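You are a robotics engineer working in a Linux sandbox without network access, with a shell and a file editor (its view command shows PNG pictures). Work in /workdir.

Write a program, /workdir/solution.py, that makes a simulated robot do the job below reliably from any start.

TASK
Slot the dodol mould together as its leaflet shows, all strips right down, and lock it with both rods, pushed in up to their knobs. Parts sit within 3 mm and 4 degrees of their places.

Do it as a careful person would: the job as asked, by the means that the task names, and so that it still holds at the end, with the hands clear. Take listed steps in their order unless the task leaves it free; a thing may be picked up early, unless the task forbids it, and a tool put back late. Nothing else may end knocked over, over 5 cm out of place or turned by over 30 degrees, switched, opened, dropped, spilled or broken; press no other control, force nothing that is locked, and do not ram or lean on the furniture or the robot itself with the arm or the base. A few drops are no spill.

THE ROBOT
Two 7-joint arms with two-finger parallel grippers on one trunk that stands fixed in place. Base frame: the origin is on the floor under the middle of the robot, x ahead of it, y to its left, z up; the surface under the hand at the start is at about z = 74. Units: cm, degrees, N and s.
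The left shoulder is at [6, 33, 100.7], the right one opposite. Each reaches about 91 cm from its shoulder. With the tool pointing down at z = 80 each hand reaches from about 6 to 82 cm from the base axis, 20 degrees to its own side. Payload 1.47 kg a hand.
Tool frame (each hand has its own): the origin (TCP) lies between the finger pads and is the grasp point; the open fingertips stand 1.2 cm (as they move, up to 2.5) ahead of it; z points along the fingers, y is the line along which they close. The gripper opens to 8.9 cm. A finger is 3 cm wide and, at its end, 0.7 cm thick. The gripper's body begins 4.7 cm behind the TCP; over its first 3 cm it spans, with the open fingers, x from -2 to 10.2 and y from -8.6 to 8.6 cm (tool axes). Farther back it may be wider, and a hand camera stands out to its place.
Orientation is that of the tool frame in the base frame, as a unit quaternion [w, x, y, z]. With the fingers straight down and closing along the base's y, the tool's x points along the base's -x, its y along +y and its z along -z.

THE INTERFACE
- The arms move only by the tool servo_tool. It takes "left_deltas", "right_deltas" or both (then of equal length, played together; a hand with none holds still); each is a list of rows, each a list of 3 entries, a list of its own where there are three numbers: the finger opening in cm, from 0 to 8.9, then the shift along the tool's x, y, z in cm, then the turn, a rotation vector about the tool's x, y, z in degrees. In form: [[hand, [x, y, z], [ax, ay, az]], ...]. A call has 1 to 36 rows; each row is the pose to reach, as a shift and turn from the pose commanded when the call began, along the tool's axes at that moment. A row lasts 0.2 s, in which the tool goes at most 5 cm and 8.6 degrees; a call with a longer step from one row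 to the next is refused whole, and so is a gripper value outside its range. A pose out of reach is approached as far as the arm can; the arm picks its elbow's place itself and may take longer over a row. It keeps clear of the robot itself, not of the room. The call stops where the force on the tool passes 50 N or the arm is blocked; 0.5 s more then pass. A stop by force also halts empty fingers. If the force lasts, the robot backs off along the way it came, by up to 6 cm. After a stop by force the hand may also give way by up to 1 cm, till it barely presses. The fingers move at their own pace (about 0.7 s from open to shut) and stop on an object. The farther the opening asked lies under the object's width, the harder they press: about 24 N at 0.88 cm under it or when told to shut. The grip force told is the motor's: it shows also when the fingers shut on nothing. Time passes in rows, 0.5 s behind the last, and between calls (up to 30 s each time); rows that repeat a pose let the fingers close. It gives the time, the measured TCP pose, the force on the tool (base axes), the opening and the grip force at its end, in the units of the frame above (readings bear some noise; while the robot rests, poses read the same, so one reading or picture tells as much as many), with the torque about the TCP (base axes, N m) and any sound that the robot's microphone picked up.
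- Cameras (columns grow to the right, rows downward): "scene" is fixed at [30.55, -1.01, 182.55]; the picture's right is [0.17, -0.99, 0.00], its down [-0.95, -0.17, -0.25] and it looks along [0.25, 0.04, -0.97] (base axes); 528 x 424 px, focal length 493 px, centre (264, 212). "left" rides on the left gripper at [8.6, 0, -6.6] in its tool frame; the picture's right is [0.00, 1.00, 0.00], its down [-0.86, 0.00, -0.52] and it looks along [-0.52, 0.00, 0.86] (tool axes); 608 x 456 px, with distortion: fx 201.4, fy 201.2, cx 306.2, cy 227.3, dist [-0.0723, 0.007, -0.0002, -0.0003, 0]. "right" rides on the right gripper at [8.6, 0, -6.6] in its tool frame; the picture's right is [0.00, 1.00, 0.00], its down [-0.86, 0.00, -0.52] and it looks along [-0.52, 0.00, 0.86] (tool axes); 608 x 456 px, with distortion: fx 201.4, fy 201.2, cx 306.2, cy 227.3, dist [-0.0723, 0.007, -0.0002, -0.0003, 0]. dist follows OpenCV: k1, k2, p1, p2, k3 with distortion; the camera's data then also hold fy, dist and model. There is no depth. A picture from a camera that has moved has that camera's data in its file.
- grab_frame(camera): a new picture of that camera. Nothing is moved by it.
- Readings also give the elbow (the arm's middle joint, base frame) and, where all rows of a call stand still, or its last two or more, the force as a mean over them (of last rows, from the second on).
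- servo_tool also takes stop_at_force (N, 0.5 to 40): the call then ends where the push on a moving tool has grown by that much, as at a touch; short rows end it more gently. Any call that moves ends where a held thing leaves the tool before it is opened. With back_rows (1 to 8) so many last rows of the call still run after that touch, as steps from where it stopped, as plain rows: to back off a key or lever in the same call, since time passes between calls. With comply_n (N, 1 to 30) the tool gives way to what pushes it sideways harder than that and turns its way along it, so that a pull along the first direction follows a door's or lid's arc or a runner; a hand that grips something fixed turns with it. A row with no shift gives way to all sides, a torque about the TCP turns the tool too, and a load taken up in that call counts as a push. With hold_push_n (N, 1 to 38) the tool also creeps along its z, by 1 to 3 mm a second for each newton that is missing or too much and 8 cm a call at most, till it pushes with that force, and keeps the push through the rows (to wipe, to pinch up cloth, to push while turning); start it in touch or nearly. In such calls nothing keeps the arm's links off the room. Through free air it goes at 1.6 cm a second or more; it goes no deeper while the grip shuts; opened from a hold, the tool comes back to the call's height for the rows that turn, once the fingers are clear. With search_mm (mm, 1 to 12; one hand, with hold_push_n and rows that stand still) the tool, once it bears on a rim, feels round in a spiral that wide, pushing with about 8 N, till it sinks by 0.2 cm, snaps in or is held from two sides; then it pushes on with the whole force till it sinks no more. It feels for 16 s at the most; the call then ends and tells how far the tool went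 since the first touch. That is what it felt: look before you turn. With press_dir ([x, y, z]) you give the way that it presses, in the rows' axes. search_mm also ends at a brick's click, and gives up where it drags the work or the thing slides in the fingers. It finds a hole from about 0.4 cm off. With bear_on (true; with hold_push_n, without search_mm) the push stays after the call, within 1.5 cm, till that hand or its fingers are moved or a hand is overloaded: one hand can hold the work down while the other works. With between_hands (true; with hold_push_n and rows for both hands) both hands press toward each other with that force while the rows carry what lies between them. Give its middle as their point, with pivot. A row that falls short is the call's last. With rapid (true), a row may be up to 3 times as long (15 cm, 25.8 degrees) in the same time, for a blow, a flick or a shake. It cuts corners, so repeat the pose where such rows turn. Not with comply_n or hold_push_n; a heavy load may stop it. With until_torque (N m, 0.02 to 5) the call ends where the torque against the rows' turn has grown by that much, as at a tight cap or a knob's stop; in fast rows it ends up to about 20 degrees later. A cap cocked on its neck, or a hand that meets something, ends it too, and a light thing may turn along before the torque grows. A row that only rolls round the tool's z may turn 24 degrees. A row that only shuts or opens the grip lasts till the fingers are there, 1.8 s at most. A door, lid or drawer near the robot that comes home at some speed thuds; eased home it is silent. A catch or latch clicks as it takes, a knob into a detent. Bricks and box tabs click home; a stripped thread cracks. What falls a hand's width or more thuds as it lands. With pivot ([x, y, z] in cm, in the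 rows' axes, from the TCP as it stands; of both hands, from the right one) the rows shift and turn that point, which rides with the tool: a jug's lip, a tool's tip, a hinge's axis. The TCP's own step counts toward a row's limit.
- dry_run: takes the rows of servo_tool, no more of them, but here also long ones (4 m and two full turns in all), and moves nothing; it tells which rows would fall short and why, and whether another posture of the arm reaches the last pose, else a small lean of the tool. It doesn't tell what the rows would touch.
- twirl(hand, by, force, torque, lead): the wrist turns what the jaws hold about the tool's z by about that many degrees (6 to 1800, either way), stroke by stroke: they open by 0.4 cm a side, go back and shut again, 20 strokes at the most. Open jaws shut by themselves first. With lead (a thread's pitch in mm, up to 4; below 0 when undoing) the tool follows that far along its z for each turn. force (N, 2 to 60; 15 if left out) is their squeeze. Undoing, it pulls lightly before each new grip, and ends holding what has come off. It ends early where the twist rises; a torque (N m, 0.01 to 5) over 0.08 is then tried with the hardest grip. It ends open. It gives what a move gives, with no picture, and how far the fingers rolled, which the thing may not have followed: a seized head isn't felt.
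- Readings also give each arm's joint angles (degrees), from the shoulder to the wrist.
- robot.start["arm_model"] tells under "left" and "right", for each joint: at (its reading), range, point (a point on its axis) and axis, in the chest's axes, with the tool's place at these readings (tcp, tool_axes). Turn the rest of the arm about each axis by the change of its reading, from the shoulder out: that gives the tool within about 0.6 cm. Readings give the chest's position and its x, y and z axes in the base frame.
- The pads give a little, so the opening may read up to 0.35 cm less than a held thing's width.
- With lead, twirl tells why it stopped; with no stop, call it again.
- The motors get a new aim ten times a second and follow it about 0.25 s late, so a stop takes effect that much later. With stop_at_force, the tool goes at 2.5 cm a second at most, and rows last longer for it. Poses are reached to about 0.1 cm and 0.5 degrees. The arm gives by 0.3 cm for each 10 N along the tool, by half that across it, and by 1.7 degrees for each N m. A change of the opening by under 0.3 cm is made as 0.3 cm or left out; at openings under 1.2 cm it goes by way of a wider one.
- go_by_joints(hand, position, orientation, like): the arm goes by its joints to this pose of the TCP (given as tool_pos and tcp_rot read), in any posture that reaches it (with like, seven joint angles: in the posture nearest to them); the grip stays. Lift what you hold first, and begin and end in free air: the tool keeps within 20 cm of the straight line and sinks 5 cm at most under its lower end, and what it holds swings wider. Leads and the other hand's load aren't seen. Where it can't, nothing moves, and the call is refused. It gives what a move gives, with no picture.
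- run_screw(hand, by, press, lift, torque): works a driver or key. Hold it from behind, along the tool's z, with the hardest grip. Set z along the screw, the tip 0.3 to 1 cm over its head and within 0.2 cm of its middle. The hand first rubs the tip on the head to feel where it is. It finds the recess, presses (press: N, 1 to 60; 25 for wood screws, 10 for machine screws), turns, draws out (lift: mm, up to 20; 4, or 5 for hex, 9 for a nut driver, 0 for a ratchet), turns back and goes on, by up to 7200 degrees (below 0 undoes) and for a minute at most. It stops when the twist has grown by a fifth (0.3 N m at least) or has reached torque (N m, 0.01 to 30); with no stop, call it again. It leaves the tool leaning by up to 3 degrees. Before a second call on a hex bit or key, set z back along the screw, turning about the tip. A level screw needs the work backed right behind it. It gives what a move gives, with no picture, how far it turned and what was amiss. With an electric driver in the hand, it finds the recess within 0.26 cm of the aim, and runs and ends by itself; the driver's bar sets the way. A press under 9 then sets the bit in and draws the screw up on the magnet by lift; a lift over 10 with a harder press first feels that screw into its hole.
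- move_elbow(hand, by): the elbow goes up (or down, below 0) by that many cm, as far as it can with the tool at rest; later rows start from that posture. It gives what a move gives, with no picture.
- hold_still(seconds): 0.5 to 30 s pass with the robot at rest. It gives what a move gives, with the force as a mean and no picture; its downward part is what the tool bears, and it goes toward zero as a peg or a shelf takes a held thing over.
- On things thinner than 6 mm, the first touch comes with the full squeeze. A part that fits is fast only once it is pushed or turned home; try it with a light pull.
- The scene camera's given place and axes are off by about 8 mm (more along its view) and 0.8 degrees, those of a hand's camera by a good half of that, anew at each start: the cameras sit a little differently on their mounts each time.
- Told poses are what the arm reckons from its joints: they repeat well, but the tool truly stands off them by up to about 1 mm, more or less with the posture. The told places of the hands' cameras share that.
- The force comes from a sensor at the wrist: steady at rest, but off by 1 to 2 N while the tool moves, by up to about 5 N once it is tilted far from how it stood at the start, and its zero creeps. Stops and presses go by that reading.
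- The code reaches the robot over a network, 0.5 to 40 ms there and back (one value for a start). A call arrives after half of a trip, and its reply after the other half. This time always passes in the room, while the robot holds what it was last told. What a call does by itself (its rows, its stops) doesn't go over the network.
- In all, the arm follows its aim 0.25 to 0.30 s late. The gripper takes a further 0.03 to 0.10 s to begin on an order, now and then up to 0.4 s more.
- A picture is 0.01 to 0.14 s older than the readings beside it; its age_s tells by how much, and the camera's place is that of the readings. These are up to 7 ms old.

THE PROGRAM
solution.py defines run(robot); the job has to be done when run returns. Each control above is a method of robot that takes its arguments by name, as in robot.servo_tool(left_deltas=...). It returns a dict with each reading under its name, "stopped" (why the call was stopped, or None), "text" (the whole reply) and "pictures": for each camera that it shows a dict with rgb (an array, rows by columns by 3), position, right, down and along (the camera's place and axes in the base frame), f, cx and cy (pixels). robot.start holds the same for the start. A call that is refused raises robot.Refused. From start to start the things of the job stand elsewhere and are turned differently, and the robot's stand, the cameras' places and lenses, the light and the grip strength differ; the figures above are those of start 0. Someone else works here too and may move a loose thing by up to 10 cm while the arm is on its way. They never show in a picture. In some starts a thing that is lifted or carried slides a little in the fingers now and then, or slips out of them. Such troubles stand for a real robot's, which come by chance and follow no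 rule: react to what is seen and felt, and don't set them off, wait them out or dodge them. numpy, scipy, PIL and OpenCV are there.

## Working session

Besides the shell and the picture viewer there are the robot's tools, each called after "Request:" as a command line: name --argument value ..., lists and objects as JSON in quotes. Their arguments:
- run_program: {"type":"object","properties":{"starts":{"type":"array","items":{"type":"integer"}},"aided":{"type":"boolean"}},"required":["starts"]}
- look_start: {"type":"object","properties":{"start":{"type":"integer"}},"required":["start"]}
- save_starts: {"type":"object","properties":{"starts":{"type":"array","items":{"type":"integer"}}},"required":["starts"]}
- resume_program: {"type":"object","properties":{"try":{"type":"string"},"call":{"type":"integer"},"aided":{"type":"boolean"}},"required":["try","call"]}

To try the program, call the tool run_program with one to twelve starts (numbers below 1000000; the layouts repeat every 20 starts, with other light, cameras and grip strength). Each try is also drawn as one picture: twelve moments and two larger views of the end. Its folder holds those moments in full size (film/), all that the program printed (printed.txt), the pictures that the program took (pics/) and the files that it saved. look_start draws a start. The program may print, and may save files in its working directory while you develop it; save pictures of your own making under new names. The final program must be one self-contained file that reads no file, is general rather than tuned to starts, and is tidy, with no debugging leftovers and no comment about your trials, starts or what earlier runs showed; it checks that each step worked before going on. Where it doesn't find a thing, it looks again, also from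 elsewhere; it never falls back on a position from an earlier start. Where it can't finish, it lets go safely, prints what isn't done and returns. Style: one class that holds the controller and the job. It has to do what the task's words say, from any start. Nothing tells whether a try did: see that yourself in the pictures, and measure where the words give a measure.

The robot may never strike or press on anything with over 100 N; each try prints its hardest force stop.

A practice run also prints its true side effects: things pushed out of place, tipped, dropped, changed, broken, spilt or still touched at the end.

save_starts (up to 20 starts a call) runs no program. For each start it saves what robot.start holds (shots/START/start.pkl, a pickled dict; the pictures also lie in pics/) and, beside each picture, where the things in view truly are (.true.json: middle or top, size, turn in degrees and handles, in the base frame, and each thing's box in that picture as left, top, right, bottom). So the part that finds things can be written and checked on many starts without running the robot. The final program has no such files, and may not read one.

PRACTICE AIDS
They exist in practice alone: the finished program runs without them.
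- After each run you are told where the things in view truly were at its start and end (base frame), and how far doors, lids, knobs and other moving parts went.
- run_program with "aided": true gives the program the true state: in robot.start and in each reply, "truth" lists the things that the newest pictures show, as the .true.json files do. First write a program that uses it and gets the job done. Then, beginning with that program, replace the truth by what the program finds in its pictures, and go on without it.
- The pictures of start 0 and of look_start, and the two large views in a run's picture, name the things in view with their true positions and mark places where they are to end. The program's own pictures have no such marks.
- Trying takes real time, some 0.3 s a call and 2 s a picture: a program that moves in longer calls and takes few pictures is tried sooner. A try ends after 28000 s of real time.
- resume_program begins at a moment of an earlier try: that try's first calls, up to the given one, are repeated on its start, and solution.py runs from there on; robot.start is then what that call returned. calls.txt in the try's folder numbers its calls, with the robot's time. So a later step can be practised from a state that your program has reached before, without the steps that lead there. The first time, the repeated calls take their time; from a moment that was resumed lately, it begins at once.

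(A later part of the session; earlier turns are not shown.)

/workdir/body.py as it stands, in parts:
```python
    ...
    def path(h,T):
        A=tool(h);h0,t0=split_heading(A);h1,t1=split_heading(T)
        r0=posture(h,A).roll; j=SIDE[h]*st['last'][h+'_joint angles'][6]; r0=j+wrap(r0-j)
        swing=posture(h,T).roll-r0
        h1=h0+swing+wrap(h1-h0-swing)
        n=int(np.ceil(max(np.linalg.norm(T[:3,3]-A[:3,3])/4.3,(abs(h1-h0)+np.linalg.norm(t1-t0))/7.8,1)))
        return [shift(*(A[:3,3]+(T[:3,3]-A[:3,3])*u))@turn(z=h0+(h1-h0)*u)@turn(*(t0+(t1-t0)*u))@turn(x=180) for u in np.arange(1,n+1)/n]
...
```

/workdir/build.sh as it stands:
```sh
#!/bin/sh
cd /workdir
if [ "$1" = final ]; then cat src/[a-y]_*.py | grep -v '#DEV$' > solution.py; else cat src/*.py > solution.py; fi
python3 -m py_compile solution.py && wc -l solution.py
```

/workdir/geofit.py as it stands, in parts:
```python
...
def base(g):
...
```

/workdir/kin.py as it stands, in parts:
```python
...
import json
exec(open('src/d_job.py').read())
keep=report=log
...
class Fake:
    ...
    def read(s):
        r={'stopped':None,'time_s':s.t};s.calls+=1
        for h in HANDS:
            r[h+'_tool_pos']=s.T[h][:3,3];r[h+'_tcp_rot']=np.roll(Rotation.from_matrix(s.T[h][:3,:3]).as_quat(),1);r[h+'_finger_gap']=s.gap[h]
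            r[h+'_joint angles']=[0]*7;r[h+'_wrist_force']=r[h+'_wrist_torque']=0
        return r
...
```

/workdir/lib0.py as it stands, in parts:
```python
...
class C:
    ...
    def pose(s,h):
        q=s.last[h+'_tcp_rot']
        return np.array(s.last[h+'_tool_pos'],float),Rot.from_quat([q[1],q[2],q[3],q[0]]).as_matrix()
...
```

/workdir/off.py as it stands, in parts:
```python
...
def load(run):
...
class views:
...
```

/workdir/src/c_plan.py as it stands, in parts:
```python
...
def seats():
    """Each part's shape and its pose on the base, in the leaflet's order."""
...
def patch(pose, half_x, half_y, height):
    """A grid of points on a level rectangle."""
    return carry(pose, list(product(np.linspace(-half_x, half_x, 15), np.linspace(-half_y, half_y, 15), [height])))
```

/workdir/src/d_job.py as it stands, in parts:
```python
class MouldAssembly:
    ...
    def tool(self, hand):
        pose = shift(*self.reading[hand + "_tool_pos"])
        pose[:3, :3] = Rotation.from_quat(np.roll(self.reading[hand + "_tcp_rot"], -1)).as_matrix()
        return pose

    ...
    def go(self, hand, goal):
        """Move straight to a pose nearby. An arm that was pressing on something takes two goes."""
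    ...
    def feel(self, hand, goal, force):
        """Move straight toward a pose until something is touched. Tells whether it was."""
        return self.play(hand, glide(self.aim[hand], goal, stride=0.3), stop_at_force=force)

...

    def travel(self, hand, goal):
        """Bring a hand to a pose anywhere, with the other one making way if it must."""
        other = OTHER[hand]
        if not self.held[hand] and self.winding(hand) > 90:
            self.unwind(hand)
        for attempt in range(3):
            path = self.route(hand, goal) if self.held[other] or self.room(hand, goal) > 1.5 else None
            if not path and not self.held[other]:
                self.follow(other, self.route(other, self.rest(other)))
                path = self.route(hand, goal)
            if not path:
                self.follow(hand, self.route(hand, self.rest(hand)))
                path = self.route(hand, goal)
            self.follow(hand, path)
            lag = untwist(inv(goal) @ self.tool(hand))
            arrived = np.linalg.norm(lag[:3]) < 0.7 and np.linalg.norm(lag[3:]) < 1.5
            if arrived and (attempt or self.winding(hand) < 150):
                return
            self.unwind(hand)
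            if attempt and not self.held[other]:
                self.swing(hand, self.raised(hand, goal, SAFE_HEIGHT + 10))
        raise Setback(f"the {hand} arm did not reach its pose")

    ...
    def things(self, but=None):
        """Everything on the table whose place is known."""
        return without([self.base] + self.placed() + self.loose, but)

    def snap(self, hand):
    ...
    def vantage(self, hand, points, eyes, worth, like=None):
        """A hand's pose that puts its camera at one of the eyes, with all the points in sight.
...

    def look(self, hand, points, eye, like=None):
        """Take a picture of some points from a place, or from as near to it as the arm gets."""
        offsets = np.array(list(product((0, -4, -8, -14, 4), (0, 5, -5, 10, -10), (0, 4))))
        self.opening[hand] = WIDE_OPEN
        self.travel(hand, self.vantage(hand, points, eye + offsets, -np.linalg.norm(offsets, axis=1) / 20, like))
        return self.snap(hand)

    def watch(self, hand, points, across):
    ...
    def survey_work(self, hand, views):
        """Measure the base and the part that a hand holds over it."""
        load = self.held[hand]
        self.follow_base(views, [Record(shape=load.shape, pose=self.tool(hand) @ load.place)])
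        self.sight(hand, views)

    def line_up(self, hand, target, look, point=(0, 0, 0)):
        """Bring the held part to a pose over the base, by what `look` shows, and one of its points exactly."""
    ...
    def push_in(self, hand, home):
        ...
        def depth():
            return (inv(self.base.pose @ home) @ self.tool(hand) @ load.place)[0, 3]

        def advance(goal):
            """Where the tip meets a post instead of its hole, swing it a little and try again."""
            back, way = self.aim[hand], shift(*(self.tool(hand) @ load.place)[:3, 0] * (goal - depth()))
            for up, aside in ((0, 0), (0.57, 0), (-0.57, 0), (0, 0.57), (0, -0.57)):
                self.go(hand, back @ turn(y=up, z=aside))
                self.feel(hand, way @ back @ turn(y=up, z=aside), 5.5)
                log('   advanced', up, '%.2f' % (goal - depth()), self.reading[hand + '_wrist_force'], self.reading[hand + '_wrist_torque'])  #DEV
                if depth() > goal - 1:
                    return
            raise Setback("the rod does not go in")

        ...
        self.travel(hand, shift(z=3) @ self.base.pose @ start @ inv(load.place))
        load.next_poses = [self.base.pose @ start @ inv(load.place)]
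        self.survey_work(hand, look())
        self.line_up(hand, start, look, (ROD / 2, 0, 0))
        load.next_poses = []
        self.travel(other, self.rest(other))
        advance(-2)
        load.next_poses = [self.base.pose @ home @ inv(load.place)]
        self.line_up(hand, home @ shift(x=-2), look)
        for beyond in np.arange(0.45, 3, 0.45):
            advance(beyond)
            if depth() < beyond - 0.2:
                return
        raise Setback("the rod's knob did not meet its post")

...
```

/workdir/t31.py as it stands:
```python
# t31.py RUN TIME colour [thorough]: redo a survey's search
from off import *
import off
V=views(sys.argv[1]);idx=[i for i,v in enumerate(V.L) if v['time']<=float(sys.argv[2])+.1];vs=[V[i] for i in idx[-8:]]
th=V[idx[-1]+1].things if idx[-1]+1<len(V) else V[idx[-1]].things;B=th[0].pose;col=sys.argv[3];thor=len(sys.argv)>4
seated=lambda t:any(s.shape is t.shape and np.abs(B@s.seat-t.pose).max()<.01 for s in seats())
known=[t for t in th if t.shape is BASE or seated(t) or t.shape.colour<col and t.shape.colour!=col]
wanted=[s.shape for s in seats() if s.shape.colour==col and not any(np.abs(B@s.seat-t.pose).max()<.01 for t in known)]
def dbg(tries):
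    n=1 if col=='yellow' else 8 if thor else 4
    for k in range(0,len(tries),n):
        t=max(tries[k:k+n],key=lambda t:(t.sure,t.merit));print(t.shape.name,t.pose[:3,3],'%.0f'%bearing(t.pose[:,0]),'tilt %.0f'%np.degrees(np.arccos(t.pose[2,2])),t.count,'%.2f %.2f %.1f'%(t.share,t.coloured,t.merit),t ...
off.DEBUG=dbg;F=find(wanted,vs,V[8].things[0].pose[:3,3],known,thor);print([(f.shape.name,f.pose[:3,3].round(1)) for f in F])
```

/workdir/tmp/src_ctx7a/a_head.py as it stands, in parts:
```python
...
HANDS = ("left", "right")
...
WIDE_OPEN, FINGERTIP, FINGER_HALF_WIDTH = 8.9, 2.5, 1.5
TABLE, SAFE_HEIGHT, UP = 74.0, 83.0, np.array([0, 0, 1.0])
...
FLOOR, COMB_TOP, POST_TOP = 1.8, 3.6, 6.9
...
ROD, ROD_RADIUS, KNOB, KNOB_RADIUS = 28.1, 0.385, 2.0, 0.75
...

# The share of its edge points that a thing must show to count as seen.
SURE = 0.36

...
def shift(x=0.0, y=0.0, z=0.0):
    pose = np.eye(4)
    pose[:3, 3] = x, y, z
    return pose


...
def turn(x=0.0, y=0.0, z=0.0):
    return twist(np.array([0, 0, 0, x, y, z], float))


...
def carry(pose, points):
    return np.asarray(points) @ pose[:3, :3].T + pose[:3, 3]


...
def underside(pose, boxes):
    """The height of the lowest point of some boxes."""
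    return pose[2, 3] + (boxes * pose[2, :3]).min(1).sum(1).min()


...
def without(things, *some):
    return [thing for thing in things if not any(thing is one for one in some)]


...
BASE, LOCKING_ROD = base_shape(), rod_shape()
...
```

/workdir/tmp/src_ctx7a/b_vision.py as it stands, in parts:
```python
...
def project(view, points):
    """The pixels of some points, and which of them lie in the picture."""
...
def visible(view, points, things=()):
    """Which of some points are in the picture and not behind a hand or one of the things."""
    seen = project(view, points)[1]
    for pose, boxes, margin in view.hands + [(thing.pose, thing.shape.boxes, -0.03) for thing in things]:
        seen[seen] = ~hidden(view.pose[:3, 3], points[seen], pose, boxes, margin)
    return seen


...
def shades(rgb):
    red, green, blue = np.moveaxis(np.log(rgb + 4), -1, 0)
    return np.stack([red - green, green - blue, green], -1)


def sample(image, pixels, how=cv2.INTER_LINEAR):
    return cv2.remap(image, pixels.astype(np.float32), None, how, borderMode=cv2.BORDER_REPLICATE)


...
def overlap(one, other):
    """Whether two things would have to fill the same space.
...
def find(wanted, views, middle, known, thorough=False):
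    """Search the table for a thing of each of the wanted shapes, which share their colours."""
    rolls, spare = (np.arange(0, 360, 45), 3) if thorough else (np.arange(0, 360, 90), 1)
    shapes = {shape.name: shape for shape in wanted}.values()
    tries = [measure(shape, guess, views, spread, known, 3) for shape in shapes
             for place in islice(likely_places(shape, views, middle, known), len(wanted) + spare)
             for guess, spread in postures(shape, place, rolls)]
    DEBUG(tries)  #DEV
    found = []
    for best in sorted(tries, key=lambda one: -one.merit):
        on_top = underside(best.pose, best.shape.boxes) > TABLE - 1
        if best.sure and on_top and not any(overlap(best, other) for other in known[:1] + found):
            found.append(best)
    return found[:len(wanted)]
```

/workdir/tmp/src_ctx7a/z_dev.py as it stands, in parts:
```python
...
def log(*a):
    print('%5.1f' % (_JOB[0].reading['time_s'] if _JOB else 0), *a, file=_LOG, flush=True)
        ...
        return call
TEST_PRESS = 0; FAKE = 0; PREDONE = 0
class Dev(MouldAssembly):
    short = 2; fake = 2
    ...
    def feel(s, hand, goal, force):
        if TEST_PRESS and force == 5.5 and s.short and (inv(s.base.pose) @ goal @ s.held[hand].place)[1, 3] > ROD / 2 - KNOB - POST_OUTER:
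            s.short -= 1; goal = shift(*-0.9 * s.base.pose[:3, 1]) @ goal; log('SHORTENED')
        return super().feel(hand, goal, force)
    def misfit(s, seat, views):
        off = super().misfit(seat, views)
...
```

```bash
cd /workdir && cat > rep.py <<'E'
def rep(p,a,b):
    p={'a':'src/a_head.py','b':'src/b_vision.py','c':'src/c_plan.py','d':'src/d_job.py','z':'src/z_dev.py'}[p]
    s=open(p).read(); assert s.count(a)==1,(p,a,s.count(a)); open(p,'w').write(s.replace(a,b))
E
python3 - <<'E'
from rep import rep
rep('d','''    def travel(self, hand, goal):
        """Bring a hand to a pose anywhere, with the other one making way if it must."""''','''    def travel(self, hand, goal, leeway=0.7):
        """Bring a hand to a pose anywhere, with the other one making way if it must."""''')
rep('d',"np.linalg.norm(lag[:3]) < 0.7 and np.linalg.norm(lag[3:]) < 1.5","np.linalg.norm(lag[:3]) < leeway and np.linalg.norm(lag[3:]) < 2.15 * leeway")
rep('d','''    def look(self, hand, points, eye, like=None):
        """Take a picture of some points from a place, or from as near to it as the arm gets."""
        offsets = np.array(list(product((0, -4, -8, -14, 4), (0, 5, -5, 10, -10), (0, 4))))
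        self.opening[hand] = WIDE_OPEN
        self.travel(hand, self.vantage(hand, points, eye + offsets, -np.linalg.norm(offsets, axis=1) / 20, like))
        return self.snap(hand)
''','''    def snap_from(self, hand, points, eyes, worth, like=None):
        """Take a picture of some points from the best of some places, which need not be met exactly."""
        self.opening[hand] = WIDE_OPEN
        self.travel(hand, self.vantage(hand, points, eyes, worth, like), leeway=2.5)
        return self.snap(hand)

    def look(self, hand, points, eye, like=None):
        """Take a picture of some points from a place, or from as near to it as the arm gets."""
        offsets = np.array(list(product((0, -4, -8, -14, 4), (0, 5, -5, 10, -10), (0, 4))))
        return self.snap_from(hand, points, eye + offsets, -np.linalg.norm(offsets, axis=1) / 20, like)
''')
rep('d','''        self.opening[hand] = WIDE_OPEN
        self.travel(hand, self.vantage(hand, points, eyes, worth))
        return self.snap(hand)
''','''        return self.snap_from(hand, points, eyes, worth)
''')
rep('d','''        def advance(goal):
''','''        def aim_tip():
            """Swing the rod about the hole that it is in, till its tip points at the other one.

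            A tip that stands high is levered up by that hole's lower rim, so the rod is raised off it.
            """
            for _ in range(4):
                self.survey_work(hand, look())
                rod = self.tool(hand) @ load.place
                hole, tip = carry(rod, [[KNOB - ROD / 2 - depth(), 0, 0], [ROD / 2, 0, 0]])
                miss = carry(self.base.pose @ home, [ROD / 2 + depth(), 0, 0]) - tip
                log('   aim tip', miss @ self.base.pose[:3, :3])  #DEV
                if np.linalg.norm(miss) < 0.2:
                    break
                swing = turn(*np.degrees(np.cross(rod[:3, 0], miss) / np.linalg.norm(tip - hole)))
                self.go(hand, shift(*hole + 0.08 * UP * (miss[2] < -0.3)) @ swing @ shift(*-hole) @ self.aim[hand])

        def advance(goal):
''')
rep('d',"""        self.line_up(hand, home @ shift(x=-2), look)
""","""        aim_tip()
""")
rep('b','''        on_top = underside(best.pose, best.shape.boxes) > TABLE - 1
        if best.sure and on_top and not any(overlap(best, other) for other in known[:1] + found):
            found.append(best)
    return found[:len(wanted)]''','''        on_table_top = underside(best.pose, best.shape.boxes) > TABLE - 1 and best.pose[0, 3] < middle[0] + 16
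        if best.sure and on_table_top and not any(overlap(best, other) for other in known[:1] + found):
            found.append(best)
    return sorted(found, key=lambda one: -one.merit * one.share ** 3)[:len(wanted)]''')
rep('b','''    """Search the table for a thing of each of the wanted shapes, which share their colours."""''','''    """Search the table for a thing of each of the wanted shapes, which share their colours.

    Where there are more finds than are wanted, the clearness of their edges counts most.
    """''')
E
./build.sh
cat > t41.py <<'E'
# all surveys of the runs: list non-overlapping sure candidates incl. surplus, mark by agreement with the logged result
import os
os.environ['OMP_NUM_THREADS']=os.environ['OPENBLAS_NUM_THREADS']='1'
from off import *
import off
cv2.setNumThreads(1)
def one(a):
    run,t,n=a;V=views(run);idx=[i for i,v in enumerate(V.L) if v['time']<=t+.1]
    if idx[-1]+1>=len(V): return ''
    vs=[V[i] for i in idx[-8:]];th=V[idx[-1]+1].things
    if not th: return ''
    B=th[0].pose;out=''
    seated=lambda t:any(s.shape is t.shape and np.abs(B@s.seat-t.pose).max()<.01 for s in seats())
    for col in ('brown','white','yellow'):
        known=[x for x in th if x.shape is BASE or seated(x) or x.shape.colour<col]
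        wanted=[s.shape for s in seats() if s.shape.colour==col and not any(np.abs(B@s.seat-x.pose).max()<.01 for x in known)]
        if not wanted: continue
        T=[];off.DEBUG=T.extend;mid=V[8].things[0].pose[:3,3];F=find(wanted,vs,mid,known,n>0);al=[]
        for b in sorted(T,key=lambda o:-o.merit):
            if b.sure and not any(overlap(b,o) for o in known[:1]+al): al.append(b)
        old=al[:len(wanted)]
        if len(al)!=len(wanted) or len(F)!=len(wanted):
            out+='%s %.0f %s want %d:\n'%(run,t,col,len(wanted))+''.join('   %s%s %s %s dx%.0f u%.1f n%d sh%.2f c%.2f m%.1f\n'%('N' if any(b is f for f in F) else '-','O' if any(b is f for f in old) else '-',b.shape.name,b.pose[:3,3].round(1),b.pose[0,3]-mid[0],underside(b.pose,b.shape.boxes),b.count,b.share,b.coloured,b.merit) for b in al if len(al)<len(wanted) or b.share<.55 or not any(b is f for f in F))
    return out
if __name__=='__main__':
    jobs=[]
    for d in sorted(glob.glob('runs/0*')):
        r=os.path.basename(d)
        if r[:3] in sys.argv[1:]:
            jobs+=[(r,t,n) for n,t in enumerate(sorted({float(l.split()[0]) for l in open(d+'/log.txt') if 'survey base' in l}))][:4]
    print(len(jobs),flush=True)
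    from multiprocessing import Pool
    with Pool(2) as p:
        for r in p.imap(one,jobs):print(r,end='',flush=True)
E
timeout 570 python3 t41.py 035 030 034 > tmp/t41.txt 2>&1; cat tmp/t41.txt
```

```text
1896 solution.py
36
030_start60 85 white want 5:
   -- long divider [72.7 15.3 76.8] dx17 u73.6 n286 sh0.38 c0.92 m2.5
   -- long divider [71.2 17.9 78.7] dx16 u76.5 n479 sh0.37 c0.59 m2.4
030_start64 76 white want 5:
   -- long divider [ 81.6 -14.1  76.2] dx16 u72.3 n276 sh0.45 c0.96 m3.7
030_start70 76 white want 5:
   -- long divider [81.7 -7.  78.6] dx15 u76.7 n550 sh0.38 c0.68 m5.7
   -- long divider [83.2 -7.3 75.8] dx16 u73.6 n323 sh0.49 c0.94 m4.7
030_start70 203 white want 5:
   -- long divider [80.6 -7.8 79.9] dx13 u77.1 n296 sh0.39 c0.65 m4.4
   -- long divider [82.5 -8.3 76.4] dx15 u74.2 n271 sh0.45 c0.91 m3.2
030_start70 498 white want 3:
   -- short divider [84.7 15.  75.3] dx18 u71.6 n271 sh0.50 c0.99 m3.9
   -- short divider [82.9 -8.5 76.4] dx16 u72.4 n253 sh0.44 c0.90 m2.5
030_start70 605 white want 3:
   -- short divider [84.8 16.7 75. ] dx18 u71.8 n216 sh0.51 c0.90 m3.1
   -- short divider [ 81.8 -10.   78.2] dx15 u74.2 n202 sh0.36 c0.89 m1.3
030_start71 278 white want 5:
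   -O long divider [37.9 55.5 73.1] dx-11 u71.6 n331 sh0.36 c1.00 m8.1
   N- long divider [44.  41.9 77. ] dx-5 u75.2 n503 sh0.50 c0.97 m4.1
030_start71 481 brown want 1:
   NO short wall [ 33.3 -26.   74.6] dx-16 u74.0 n549 sh0.52 c0.93 m25.2
   -- short wall [ 34.3 -25.8  76.6] dx-15 u74.8 n393 sh0.39 c0.73 m6.5
030_start71 481 white want 3:
   -- short divider [71.5  8.7 75.8] dx22 u71.5 n258 sh0.41 c0.86 m1.4
   -- short divider [68.3 17.6 76.6] dx19 u74.0 n278 sh0.38 c0.56 m0.4
030_start71 573 white want 3:
   -O short divider [34.6 55.3 72.8] dx-15 u71.6 n262 sh0.41 c0.97 m5.9
034_start67 588 white want 3:
   -- short divider [73.2 -3.3 76.6] dx21 u72.8 n217 sh0.37 c0.98 m1.8
   -- short divider [72.2 21.8 77.3] dx20 u72.9 n212 sh0.40 c0.84 m1.4
035_start80 218 brown want 3:
   -- short wall [27.3  4.7 76.3] dx-28 u70.3 n82 sh0.36 c0.69 m0.6
035_start80 482 white want 3:
   -- short divider [74.8 -6.  75.8] dx19 u71.7 n277 sh0.48 c0.91 m2.7
   -- short divider [72.7 18.7 77.4] dx17 u73.8 n239 sh0.38 c0.94 m1.7
035_start84 77 white want 5:
   -- long divider [82.5  5.7 75.7] dx17 u74.1 n315 sh0.53 c0.97 m5.8
035_start88 72 white want 5:
   -O long divider [ 86.2 -11.8  78.7] dx18 u76.6 n413 sh0.36 c0.85 m9.3
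035_start88 466 white want 3:
   -- short divider [87.   7.7 75.7] dx18 u72.9 n392 sh0.41 c0.98 m2.5
   -- short divider [ 86.3 -14.7  76.6] dx18 u72.6 n231 sh0.42 c0.78 m1.4
035_start90 76 white want 5:
   -- long divider [83.2 -6.7 75.8] dx16 u73.9 n306 sh0.52 c0.95 m5.2
035_start90 208 white want 5:
   -- long divider [80.7 -9.2 79.4] dx13 u77.1 n304 sh0.48 c0.59 m3.0
035_start90 290 white want 5:
   -O long divider [84.8 11.4 74.9] dx17 u72.4 n337 sh0.53 c0.99 m6.4
   -- long divider [83.6 -6.5 75.3] dx16 u71.2 n312 sh0.49 c0.98 m4.8
```

```bash
cd /workdir && python3 - <<'E'
from rep import rep
rep('b','''    found = []
    for best in sorted(tries, key=lambda one: -one.merit):
        on_table_top = underside(best.pose, best.shape.boxes) > TABLE - 1 and best.pose[0, 3] < middle[0] + 16
        if best.sure and on_table_top and not any(overlap(best, other) for other in known[:1] + found):
            found.append(best)
''','''    found, farthest = [], max(middle[0] + 12.5, known[0].pose[0, 3] + 9.5) if known else np.inf
    for best in sorted(tries, key=lambda one: -one.merit):
        among_work = best.pose[0, 3] < farthest and underside(best.pose, best.shape.boxes) > TABLE - 1
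        credible = best.sure and (among_work or best.share > CERTAIN)
        if credible and not any(overlap(best, other) for other in known[:1] + found):
            found.append(best)
''')
rep('b','''    Where there are more finds than are wanted, the clearness of their edges counts most.
''','''    The leaflet and other pale things look much like dividers, so clear edges count most.
''')
rep('a','''# The share of its edge points that a thing must show to count as seen.
SURE = 0.36''','''# The share of its edge points that a thing must show to count as seen, among the work and elsewhere.
SURE, CERTAIN = 0.36, 0.58''')
rep('z','''        return super().feel(hand, goal, force)
''','''        if LOW and force == 5.5 and s.held[hand] and (goal - s.aim[hand])[:3, 3] @ s.base.pose[:3, 1] > 10:
            d = LOW.pop(0); goal = shift(*d) @ goal; log('OFFSET', d)
        return super().feel(hand, goal, force)
''')
rep('z','PREDONE = 0\n','PREDONE = 0; LOW = [(0, 0, -0.2), [(0, 0, 0.2), (0.2, 0, -0.15), (-0.2, 0, -0.15)][np.random.default_rng().integers(3)]]\n')
E
./build.sh
```

```text
1899 solution.py
```

Request:
run_program --starts '[108,110,82,87]' --aided false

```text
start 108: the program ran to its end; ended at 813 s after 328 calls; force stops 0; side effects: none; picture: runs/036_start108/film.png
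truly, at the start (base frame, cm): mould base middle [68.5, -1.9, 77.5], turned -86.0 degrees; long divider middle [68.6, 38.8, 76.9], turned 4.0 degrees; long mould wall middle [68.9, 34.3, 76.9], turned 4.0 degrees; long mould wall middle [69.1, 29.8, 76.9], turned 4.0 degrees; long divider middle [69.4, 25.8, 76.9], turned 4.0 degrees; short divider middle [67.9, -23.6, 76.9], turned 0.0 degrees; short mould wall middle [61.5, -48.4, 75.7], turned -25.0 degrees; short divider middle [67.9, -32.8, 76.9], turned 0.0 degrees; short mould wall middle [67.9, -37.4, 76.9], turned 0.0 degrees; short divider middle [67.9, -42.0, 76.9], turned 0.0 degrees; locking rod middle [69.7, 21.5, 75.6], turned -176.0 degrees; locking rod middle [69.9, 17.8, 75.6], turned -176.0 degrees; mould rod board middle [69.2, 28.3, 75.1], turned -86.0 degrees
truly, at the end (base frame, cm): mould base middle [68.5, -1.9, 77.5], turned -86.0 degrees; long divider middle [66.3, -2.1, 77.5], turned -86.0 degrees; long mould wall middle [61.5, -2.4, 77.5], turned -86.0 degrees; long mould wall middle [75.5, -1.3, 77.5], turned -86.0 degrees; long divider middle [70.8, -1.7, 77.5], turned -86.0 degrees; short divider middle [67.9, -23.6, 76.9], turned 0.0 degrees; short mould wall middle [61.5, -48.4, 75.7], turned -25.0 degrees; short divider middle [67.9, -32.8, 76.9], turned 0.0 degrees; short mould wall middle [67.9, -37.4, 76.9], turned 0.0 degrees; short divider middle [67.9, -42.0, 76.9], turned 0.0 degrees; locking rod middle [69.7, 21.5, 75.6], turned -176.0 degrees; locking rod middle [69.9, 17.8, 75.6], turned -176.0 degrees; mould strip board middle [67.9, -32.8, 75.1], turned -90.0 degrees; mould rod board middle [69.2, 28.3, 75.1], turned -86.0 degrees; blue syrup pan middle [89.0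, 58.0, 77.7], turned 0.0 degrees; stirrer pan middle [88.0, -61.5, 77.6], turned -90.0 degrees
Setback: no short wall was found
Setback: no short wall was found
Setback: a short wall is not where it was
Setback: no short wall was found
Setback: no short wall was found
Setback: no short wall was found
Setback: a short wall is not where it was
Setback: no short wall was found
Setback: no short wall was found
Setback: no short wall was found
Not in place: short wall, short wall, short divider, short divider, short divider, rod, rod

start 110: the program ran to its end; ended at 894 s after 467 calls; force stops 0; side effects: none; picture: runs/036_start110/film.png
truly, at the start (base frame, cm): mould base middle [67.2, 3.2, 77.5], turned -86.0 degrees; long divider middle [63.3, 44.2, 76.9], turned 3.0 degrees; long mould wall middle [57.7, 47.7, 74.5], turned 3.0 degrees; long mould wall middle [63.7, 35.2, 76.9], turned 3.0 degrees; long divider middle [63.9, 31.2, 76.9], turned 3.0 degrees; short divider middle [62.0, -17.7, 76.9], turned -3.0 degrees; short mould wall middle [61.8, -22.3, 76.9], turned -3.0 degrees; short divider middle [61.6, -26.9, 76.9], turned -3.0 degrees; short mould wall middle [61.4, -31.5, 76.9], turned -3.0 degrees; short divider middle [61.1, -36.1, 76.9], turned -3.0 degrees; locking rod middle [64.1, 26.9, 75.6], turned -177.0 degrees; locking rod middle [64.3, 23.2, 75.6], turned -177.0 degrees; mould strip board middle [61.6, -26.9, 75.1], turned -93.0 degrees; mould rod board middle [63.8, 33.7, 75.1], turned -87.0 degrees
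truly, at the end (base frame, cm): mould base middle [67.2, 3.2, 77.5], turned -86.0 degrees; long divider middle [69.5, 3.4, 77.5], turned -86.0 degrees; long mould wall middle [60.3, 2.8, 77.5], turned -86.0 degrees; long mould wall middle [74.3, 3.7, 77.5], turned 94.0 degrees; long divider middle [65.0, 3.1, 77.5], turned -86.0 degrees; short divider middle [67.3, 3.3, 77.5], turned 4.0 degrees; short mould wall middle [67.8, -6.0, 77.5], turned 4.0 degrees; short divider middle [67.6, -1.2, 77.5], turned 4.0 degrees; short mould wall middle [66.6, 12.5, 77.5], turned -176.0 degrees; short divider middle [66.9, 7.8, 77.5], turned -176.0 degrees; locking rod middle [74.4, 2.5, 79.6], turned -86.0 degrees; locking rod middle [60.4, 1.6, 79.6], turned -86.0 degrees; mould rod board middle [63.8, 33.7, 75.1], turned -87.0 degrees; mould strip board middle [61.6, -26.9, 75.1], turned -93.0 degrees; stirrer pan middle [83.0, -56.5, 77.6], turned -90.0 degrees; blue syrup pan middle [84.0, 63.0, 77.7], turned 0.0 degrees
Setback: a long wall had to be drawn into the open
The mould is slotted together and locked.

start 82: the program ran to its end; ended at 1106 s after 513 calls; force stops 0; side effects: none; picture: runs/036_start82/film.png
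truly, at the start (base frame, cm): mould base middle [59.3, 3.0, 77.5], turned -93.0 degrees; long divider middle [58.7, 43.9, 76.9], turned -1.0 degrees; long mould wall middle [58.6, 39.4, 76.9], turned -1.0 degrees; long mould wall middle [58.6, 34.9, 76.9], turned -1.0 degrees; long divider middle [58.5, 30.9, 76.9], turned -1.0 degrees; short divider middle [57.9, -18.1, 76.9], turned 0.0 degrees; short mould wall middle [57.8, -22.7, 76.9], turned 0.0 degrees; short divider middle [57.8, -27.3, 76.9], turned 0.0 degrees; short mould wall middle [52.1, -31.7, 76.9], turned -8.0 degrees; short divider middle [57.8, -36.5, 76.9], turned 0.0 degrees; locking rod middle [58.5, 26.6, 75.6], turned 179.0 degrees; locking rod middle [58.5, 22.9, 75.6], turned 179.0 degrees; mould strip board middle [57.8, -27.3, 75.1], turned -90.0 degrees; mould rod board middle [58.6, 33.4, 75.1], turned -91.0 degrees
truly, at the end (base frame, cm): mould base middle [58.0, 2.6, 77.5], turned -98.0 degrees; long divider middle [55.8, 2.9, 77.5], turned -98.0 degrees; long mould wall middle [51.1, 3.5, 77.5], turned -98.0 degrees; long mould wall middle [64.9, 1.6, 77.5], turned -98.0 degrees; long divider middle [60.2, 2.3, 77.5], turned -98.0 degrees; short divider middle [58.0, 2.6, 77.5], turned -8.0 degrees; short mould wall middle [59.3, 11.8, 77.5], turned -8.0 degrees; short divider middle [51.9, -13.3, 74.7], turned -2.0 degrees; short mould wall middle [56.7, -6.5, 77.5], turned -8.0 degrees; short divider middle [58.6, 7.1, 77.5], turned -8.0 degrees; locking rod middle [58.5, 26.6, 75.6], turned 179.0 degrees; locking rod middle [58.5, 22.9, 75.6], turned 179.0 degrees; mould rod board middle [58.6, 33.4, 75.1], turned -91.0 degrees; mould strip board middle [57.8, -27.4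, 75.1], turned -90.0 degrees; stirrer pan middle [78.0, -56.5, 77.6], turned -90.0 degrees; blue syrup pan middle [79.0, 63.0, 77.7], turned 0.0 degrees
Setback: a short wall slipped out of the fingers
Setback: a short divider slipped out of the fingers
Setback: no hand gets at the short divider
Setback: no hand gets at the short divider
Setback: no hand gets at the short divider
Setback: no hand gets at the short divider
Setback: no hand gets at the short divider
Setback: no hand gets at the short divider
Setback: a short divider had to be drawn into the open
Setback: no hand gets at the short divider
Setback: no hand gets at the short divider
Setback: no hand gets at the short divider
Not in place: short divider, rod, rod

start 87: the program ran to its end; ended at 900 s after 498 calls; force stops 0; side effects: none; picture: runs/036_start87/film.png
truly, at the start (base frame, cm): mould base middle [52.3, 7.7, 77.5], turned -86.0 degrees; long divider middle [51.9, 48.1, 76.9], turned 4.0 degrees; long mould wall middle [52.2, 43.6, 76.9], turned 4.0 degrees; long mould wall middle [52.5, 39.2, 76.9], turned 4.0 degrees; long divider middle [52.8, 35.2, 76.9], turned 4.0 degrees; short divider middle [51.8, -13.7, 76.9], turned -1.0 degrees; short mould wall middle [51.7, -18.3, 76.9], turned -1.0 degrees; short divider middle [51.6, -22.9, 76.9], turned -1.0 degrees; short mould wall middle [51.6, -27.5, 76.9], turned -1.0 degrees; short divider middle [51.5, -32.1, 76.9], turned -1.0 degrees; locking rod middle [53.2, 30.9, 75.6], turned -176.0 degrees; locking rod middle [53.5, 27.2, 75.6], turned -176.0 degrees; mould strip board middle [51.6, -22.9, 75.1], turned -91.0 degrees; mould rod board middle [52.6, 37.7, 75.1], turned -86.0 degrees
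truly, at the end (base frame, cm): mould base middle [52.3, 7.7, 77.5], turned -85.0 degrees; long divider middle [50.1, 7.5, 77.5], turned -85.0 degrees; long mould wall middle [59.3, 8.3, 77.5], turned -85.0 degrees; long mould wall middle [45.4, 7.1, 77.5], turned -85.0 degrees; long divider middle [54.6, 7.9, 77.5], turned -85.0 degrees; short divider middle [52.4, 7.7, 77.5], turned 5.0 degrees; short mould wall middle [51.6, 16.9, 77.5], turned 5.0 degrees; short divider middle [52.0, 12.2, 77.5], turned 5.0 degrees; short mould wall middle [53.1, -1.5, 77.5], turned 5.0 degrees; short divider middle [52.8, 3.2, 77.5], turned 5.0 degrees; locking rod middle [59.4, 7.1, 79.6], turned -85.0 degrees; locking rod middle [45.5, 6.0, 79.6], turned -85.0 degrees; mould rod board middle [52.6, 37.7, 75.1], turned -86.0 degrees; stirrer pan middle [73.0, -51.5, 77.6], turned -90.0 degrees; mould strip board middle [51.6, -22.4, 75.1], turned -91.0 degrees; blue syrup pan middle [74.0, 68.0, 77.7], turned 0.0 degrees
Setback: a short divider slipped out of the fingers
Setback: a rod slipped out of the fingers
The mould is slotted together and locked.
```

```bash
cd /workdir; grep -E 'survey|SETB|calibr' runs/036_start108/log.txt | head -20 | cut -c1-220; T=$(grep survey runs/036_start108/log.txt | head -1 | awk '{print $1}'); python3 t31.py 036_start108 $T brown; python3 - <<E
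exec(open('off.py').read())
V=views('036_start108');idx=[i for i,v in enumerate(V.L) if v['time']<=$T+.1][-8:]
ims=[]
for k in (1,5):
    v=V[idx[k]];print(v.hand,v.d['plate']);ims.append(np.hstack([v.lens['rgb'][...,::-1],(np.dstack([v.colours['white'],v.colours['yellow'],v.colours['brown']])*255).astype(np.uint8)]))
cv2.imwrite('tmp/a.png',np.vstack(ims))
E
```

```text
 39.2 calibration 7 [0.89 3.05 0.74 2.14 2.45 0.57 1.91]
 39.2 calibrated [68.57 -1.86 74.   -0.03  0.02  4.27] [array([ 0.33,  0.01,  0.24,  0.19,  0.13, -0.2 ]), array([-0.01,  0.2 ,  0.03,  0.08, -0.08, -0.16])]
 74.2   survey base [68.58 -1.83 74.  ] yaw 4.3 tilt 0 share 0.00 
 74.2   survey long wall [69.12 29.75 76.97] yaw 3.6 tilt 0 share 0.64 
 74.2   survey long wall [68.84 34.22 76.96] yaw 3.6 tilt 0 share 0.62 
 74.2   survey short divider [ 67.96 -32.78  76.92] yaw -0.1 tilt 0 share 0.67 
 74.2   survey long divider [69.38 25.77 76.99] yaw 3.6 tilt 0 share 0.63 
 74.2   survey short divider [ 67.95 -23.58  76.93] yaw -0.1 tilt 0 share 0.65 
 74.2   survey short divider [ 67.96 -41.99  76.89] yaw -0.1 tilt 0 share 0.67 
 74.2   survey long divider [68.55 38.7  76.98] yaw 3.6 tilt 0 share 0.64 
 74.2   survey rod [69.79 21.49 75.7 ] yaw 3.6 tilt 0 share 0.59 
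 74.2   survey rod [70.03 17.81 75.71] yaw 3.7 tilt 0 share 0.54 
262.8 SETBACK no short wall was found
305.9   survey base [68.57 -1.82 74.  ] yaw 4.3 tilt 0 share 0.00 
305.9   survey long wall [75.57 -1.3  77.5 ] yaw 94.3 tilt 0 share 0.00 
305.9   survey long wall [61.57 -2.35 77.5 ] yaw 94.3 tilt 0 share 0.00 
305.9   survey long divider [70.82 -1.65 77.5 ] yaw 94.3 tilt 0 share 0.00 
305.9   survey long divider [66.33 -1.99 77.5 ] yaw 94.3 tilt 0 share 0.00 
305.9   survey short divider [ 67.96 -41.99  76.87] yaw -0.1 tilt 0 share 0.75 
305.9   survey short divider [ 67.96 -32.75  76.88] yaw -0.1 tilt 0 share 0.73 
long wall [69.12 29.75 76.97] 4 tilt 0 674 0.64 0.90 40.0 True under 75.3
long wall [68.84 34.22 76.96] 4 tilt 0 587 0.62 0.97 39.4 True under 75.2
long wall [68.73 32.26 77.36] 17 tilt 3 599 0.23 0.77 3.3 False under 75.2
long wall [ 67.32 -66.94  78.01] 10 tilt 172 234 0.18 0.94 1.8 False under 75.4
long wall [42.94 38.75 78.14] 41 tilt 84 272 0.20 0.80 1.8 False under 75.4
short wall [71.35 29.89 76.98] 4 tilt 180 539 0.55 0.90 21.9 True under 75.3
short wall [71.07 34.35 76.98] 4 tilt 180 467 0.54 0.98 21.3 True under 75.3
short wall [65.2  29.5  76.99] 4 tilt 0 420 0.38 0.81 8.6 True under 75.3
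short wall [66.6  34.08 76.98] 4 tilt 180 487 0.54 0.97 22.9 True under 75.3
short wall [ 69.84 -67.22  77.02] 9 tilt 172 243 0.16 0.94 1.3 False under 75.2
[('long wall', array([69.1, 29.8, 77. ])), ('long wall', array([68.8, 34.2, 77. ]))]
left [0.15 0.29 5.24]
right [0.12 0.32 5.43]
```

View /workdir/tmp/a.png

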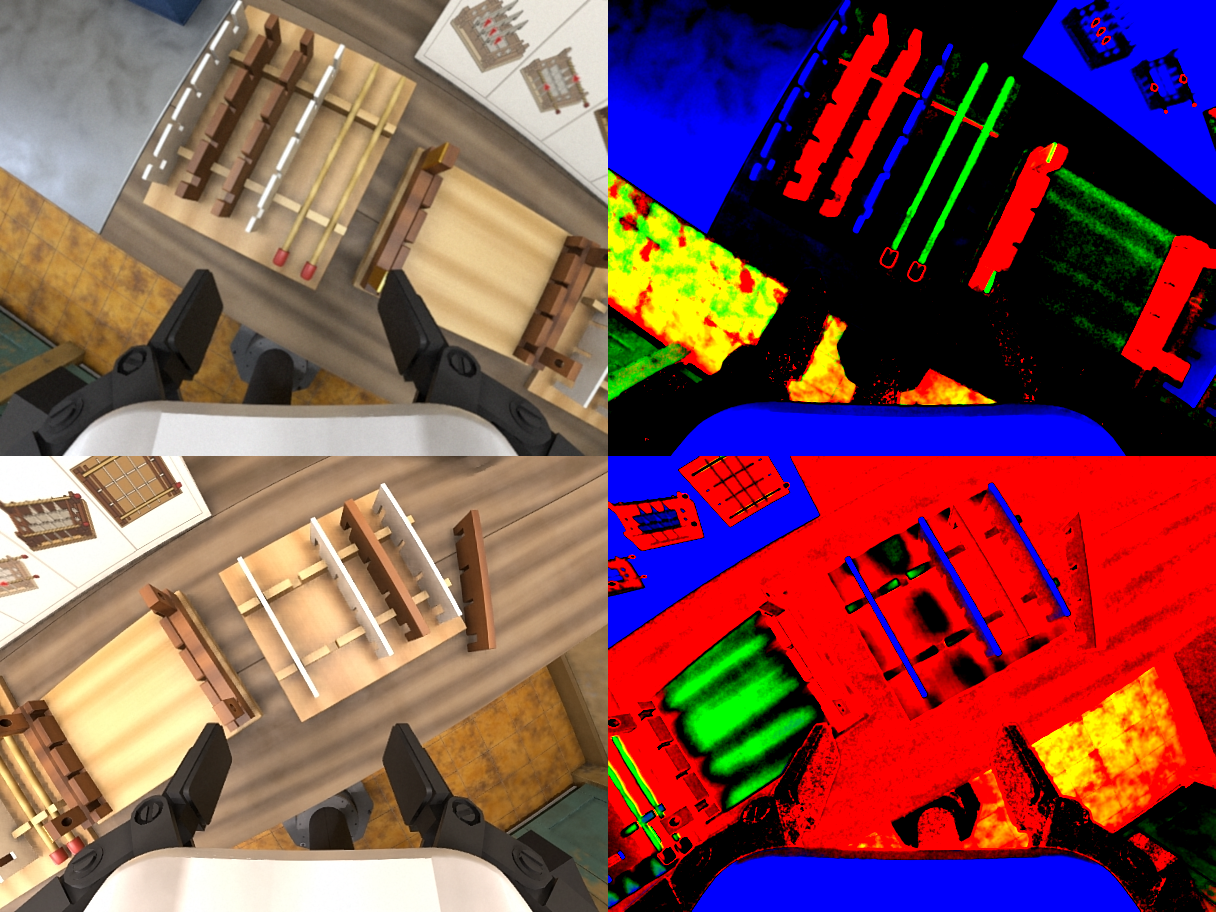

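```bash
cd /workdir && cat > t42.py <<'E'
# material shades per run and camera, from the first survey's views
import os
os.environ['OMP_NUM_THREADS']=os.environ['OPENBLAS_NUM_THREADS']='1'
from off import *
def pix(v,pts,th):
    pts=pts[visible(v,pts,th)]
    return sample(v.image,project(v,pts)[0][None])[0] if len(pts) else np.zeros((0,3))
def one(run):
    try: V=views(run)
    except Exception: return None
    try: T=float([l for l in open(f'runs/{run}/log.txt') if 'survey base' in l][0].split()[0])
    except Exception: return None
    idx=[i for i,v in enumerate(V.L) if v['time']<=T+.1]
    if idx[-1]+1>=len(V) or len(idx)>20: return None
    th=V[idx[-1]+1].things;B=th[0].pose;out={}
    if V.L[idx[-1]+1]['mount'] is None: return None
    for h in HANDS:
        D={k:[] for k in('plate','bar','table','wall','div','rod','knob')}
        for i in idx[-14:]:
            v=V[i]
            if v.hand!=h: continue
            cal=v.d['plate'] is None
            if cal:
                v.pose=v.told@[x['mount'] for x in V.L[idx[-8]:] if x['hand']==h][0]
                B0=V[idx[-8]].things[0].pose
                D['plate'].append(pix(v,patch(B0,8,8,FLOOR),[]))
                for e in(-1,1): D['bar'].append(pix(v,patch(B0@shift(y=e*12.65),5,.4,3.81),[]))
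                for e in(-1,1): D['table'].append(pix(v,patch(B0@shift(x=e*13),1.5,10,0),[]))
            else:
                for t in th[1:]:
                    o=without(th,t);L=np.linspace(-.4,.4,40)[:,None]*[t.shape.length,0,0]
                    if t.shape is LOCKING_ROD:
                        D['rod'].append(pix(v,carry(t.pose,L),o));D['knob'].append(pix(v,carry(t.pose,np.linspace(-13.5,-12.6,5)[:,None]*[1,0,0]+[0,0,.3]),o))
                    elif t.pose[2,2]>.9: D['wall' if t.shape.colour=='brown' else 'div'].append(pix(v,carry(t.pose,L+[0,0,1.7]),o))
        out[h]={k:np.vstack(a) if a else np.zeros((0,3)) for k,a in D.items()}
    return run,out
if __name__=='__main__':
    from multiprocessing import Pool
    seen={}
    for d in sorted(glob.glob('runs/0*/views.pkl')):
        r=d.split('/')[1]
        if r>='017' and r[:3] not in('020','021','023','026','027','028','029','031','032','033'): seen[r.split('start')[1]]=r
    with Pool(2) as p: R=[r for r in p.map(one,list(seen.values())) if r]
    pickle.dump(R,open('tmp/shades.pkl','wb'));print(len(R))
E
python3 t42.py && python3 - <<'E'
exec(open('/workdir/off.py').read())
R=pickle.load(open('/workdir/tmp/shades.pkl','rb'));rows=[]
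for run,o in R:
    for h in HANDS:
        d=o[h];m={k:np.median(shades(a),0) if len(a) else np.full(3,np.nan) for k,a in d.items()}
        rows.append((np.median(d['plate'][:,0]),run[4:]+h[0],(d['plate'][:,0]>250).mean(),m))
rows.sort(key=lambda r:r[0])
for r in rows[:5]+rows[-16:]:
    m=r[3];print('%-10s R%3.0f clip%.2f'%r[1::-1][:1].__add__((r[0],r[2])),'plate',m['plate'],'bar',m['bar']-m['plate'],'table',m['table']-m['plate'],'rod',m['rod']-m['plate'])
ok=[r for r in rows if r[2]<.05];print(len(ok),len(rows))
for ref in('plate','bar'):
  for k in rows[0][3]:
    A=np.array([r[3][k]-(r[3][ref] if k!=ref else 0) for r in ok]);print(ref,k,np.nanmean(A,0),np.nanstd(A,0),np.nanmin(A,0),np.nanmax(A,0))
E
```

```text
44
start91l   R164 clip0.00 plate [0.1  0.2  5.02] bar [ 0.13 -0.06 -0.49] table [-0.01 -0.1  -0.53] rod [-0.01  0.13 -0.11]
start55l   R169 clip0.00 plate [0.06 0.19 5.09] bar [ 0.13 -0.07 -0.52] table [-0.02 -0.1  -0.65] rod [-0.01  0.12 -0.05]
start43l   R177 clip0.00 plate [0.15 0.27 5.05] bar [ 0.15 -0.04 -0.56] table [-0.02 -0.11 -0.64] rod [-0.02  0.12 -0.03]
start80l   R178 clip0.00 plate [0.15 0.27 5.06] bar [ 0.13 -0.09 -0.51] table [-0.02 -0.11 -0.59] rod [-0.02  0.13 -0.04]
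start80r   R181 clip0.00 plate [0.12 0.25 5.1 ] bar [ 0.17 -0.02 -0.59] table [-0.03 -0.13 -0.52] rod [-0.01  0.12 -0.17]
start21l   R225 clip0.04 plate [0.13 0.25 5.3 ] bar [ 0.14 -0.05 -0.52] table [-0.01 -0.1  -0.64] rod [-0.01  0.13 -0.12]
start82l   R227 clip0.14 plate [0.11 0.22 5.34] bar [ 0.13 -0.06 -0.52] table [-0.01 -0.1  -0.51] rod [-0.01  0.12 -0.09]
start84r   R227 clip0.05 plate [0.16 0.28 5.28] bar [ 0.15 -0.05 -0.52] table [-0.01 -0.1  -0.54] rod [ 0.    0.15 -0.17]
start59l   R228 clip0.00 plate [0.12 0.25 5.32] bar [ 0.12 -0.07 -0.5 ] table [-0.02 -0.1  -0.52] rod [-0.01  0.13 -0.12]
start110r  R228 clip0.02 plate [0.16 0.27 5.28] bar [ 0.14 -0.05 -0.52] table [-0.02 -0.11 -0.65] rod [-0.01  0.14 -0.14]
start49r   R230 clip0.31 plate [0.21 0.31 5.24] bar [ 0.16 -0.02 -0.55] table [-0.01 -0.11 -0.45] rod [-0.    0.15 -0.12]
start40l   R231 clip0.03 plate [0.24 0.35 5.22] bar [ 0.13 -0.07 -0.51] table [-0.   -0.1  -0.58] rod [-0.02  0.11 -0.03]
start70r   R234 clip0.17 plate [0.23 0.33 5.23] bar [ 0.15 -0.04 -0.51] table [-0.01 -0.12 -0.63] rod [-0.02  0.09 -0.01]
start43r   R235 clip0.27 plate [0.2  0.27 5.27] bar [ 0.14 -0.05 -0.49] table [-0.01 -0.1  -0.6 ] rod [-0.01  0.13 -0.29]
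start88l   R236 clip0.17 plate [0.14 0.23 5.34] bar [ 0.12 -0.08 -0.48] table [-0.01 -0.09 -0.53] rod [-0.01  0.13 -0.04]
start64r   R240 clip0.16 plate [0.14 0.23 5.35] bar [ 0.15 -0.05 -0.51] table [-0.01 -0.1  -0.53] rod [-0.01  0.1  -0.08]
start58l   R244 clip0.39 plate [0.14 0.25 5.37] bar [ 0.13 -0.07 -0.5 ] table [-0.01 -0.11 -0.52] rod [-0.01  0.13 -0.11]
start64l   R248 clip0.43 plate [0.34 0.37 5.18] bar [ 0.15 -0.04 -0.54] table [-0.   -0.09 -0.52] rod [-0.02  0.11 -0.08]
start70l   R249 clip0.46 plate [0.16 0.3  5.36] bar [ 0.14 -0.06 -0.47] table [-0.01 -0.11 -0.62] rod [-0.01  0.13 -0.14]
start50r   R254 clip0.61 plate [0.11 0.23 5.44] bar [ 0.16 -0.04 -0.53] table [-0.   -0.1  -0.65] rod [ 0.01  0.15 -0.17]
start108r  R255 clip0.83 plate [0.14 0.32 5.41] bar [ 0.21 -0.05 -0.48] table [ 0.07 -0.09 -0.51] rod [ 0.06  0.17 -0.15]
75 88
plate plate [0.15 0.26 5.2 ] [0.03 0.04 0.06] [0.06 0.18 5.02] [0.24 0.38 5.32]
plate bar [ 0.14 -0.06 -0.52] [0.01 0.02 0.03] [ 0.12 -0.09 -0.6 ] [ 0.17 -0.01 -0.48]
plate table [-0.02 -0.11 -0.56] [0.   0.01 0.06] [-0.03 -0.13 -0.66] [-0.   -0.09 -0.45]
plate wall [ 0.15 -0.03 -0.54] [0.01 0.03 0.06] [ 0.12 -0.1  -0.64] [ 0.18  0.06 -0.39]
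plate div [-0.14 -0.24  0.28] [0.02 0.02 0.04] [-0.2  -0.29  0.17] [-0.09 -0.19  0.4 ]
plate rod [-0.01  0.13 -0.1 ] [0.01 0.02 0.06] [-0.02  0.07 -0.31] [0.01 0.17 0.04]
plate knob [ 0.64 -0.2  -0.81] [0.06 0.02 0.1 ] [ 0.45 -0.25 -1.08] [ 0.75 -0.15 -0.55]
bar plate [-0.14  0.06  0.52] [0.01 0.02 0.03] [-0.17  0.01  0.48] [-0.12  0.09  0.6 ]
bar bar [0.29 0.2  4.68] [0.04 0.04 0.07] [0.19 0.12 4.49] [0.38 0.31 4.83]
bar table [-0.16 -0.05 -0.04] [0.01 0.02 0.07] [-0.2  -0.11 -0.16] [-0.13 -0.01  0.13]
bar wall [ 0.01  0.02 -0.01] [0.02 0.04 0.07] [-0.04 -0.06 -0.15] [0.05 0.12 0.15]
bar div [-0.28 -0.19  0.8 ] [0.02 0.03 0.06] [-0.35 -0.28  0.66] [-0.23 -0.13  0.94]
bar rod [-0.15  0.18  0.42] [0.01 0.03 0.07] [-0.18  0.09  0.19] [-0.12  0.23  0.61]
bar knob [ 0.5  -0.15 -0.29] [0.07 0.03 0.1 ] [ 0.3  -0.21 -0.59] [ 0.62 -0.09  0.02]
```

Request:
save_starts --starts '[1000,1001,1002,1003,1004,1005,1006,1007,1008,1009,1010,1011,1012,1013,1014,1015,1016,1017,1018,1019]'

```text
shots/1000: start.pkl, pics/000_scene.true.json, pics/000_right.true.json, pics/000_left.true.json
shots/1001: start.pkl, pics/000_scene.true.json, pics/000_right.true.json, pics/000_left.true.json
shots/1002: start.pkl, pics/000_scene.true.json, pics/000_right.true.json, pics/000_left.true.json
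shots/1003: start.pkl, pics/000_scene.true.json, pics/000_right.true.json, pics/000_left.true.json
shots/1004: start.pkl, pics/000_scene.true.json, pics/000_right.true.json, pics/000_left.true.json
shots/1005: start.pkl, pics/000_scene.true.json, pics/000_right.true.json, pics/000_left.true.json
shots/1006: start.pkl, pics/000_scene.true.json, pics/000_right.true.json, pics/000_left.true.json
shots/1007: start.pkl, pics/000_scene.true.json, pics/000_right.true.json, pics/000_left.true.json
shots/1008: start.pkl, pics/000_scene.true.json, pics/000_right.true.json, pics/000_left.true.json
shots/1009: start.pkl, pics/000_scene.true.json, pics/000_right.true.json, pics/000_left.true.json
shots/1010: start.pkl, pics/000_scene.true.json, pics/000_right.true.json, pics/000_left.true.json
shots/1011: start.pkl, pics/000_scene.true.json, pics/000_right.true.json, pics/000_left.true.json
shots/1012: start.pkl, pics/000_scene.true.json, pics/000_right.true.json, pics/000_left.true.json
shots/1013: start.pkl, pics/000_scene.true.json, pics/000_right.true.json, pics/000_left.true.json
shots/1014: start.pkl, pics/000_scene.true.json, pics/000_right.true.json, pics/000_left.true.json
shots/1015: start.pkl, pics/000_scene.true.json, pics/000_right.true.json, pics/000_left.true.json
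shots/1016: start.pkl, pics/000_scene.true.json, pics/000_right.true.json, pics/000_left.true.json
shots/1017: start.pkl, pics/000_scene.true.json, pics/000_right.true.json, pics/000_left.true.json
shots/1018: start.pkl, pics/000_scene.true.json, pics/000_right.true.json, pics/000_left.true.json
shots/1019: start.pkl, pics/000_scene.true.json, pics/000_right.true.json, pics/000_left.true.json
```

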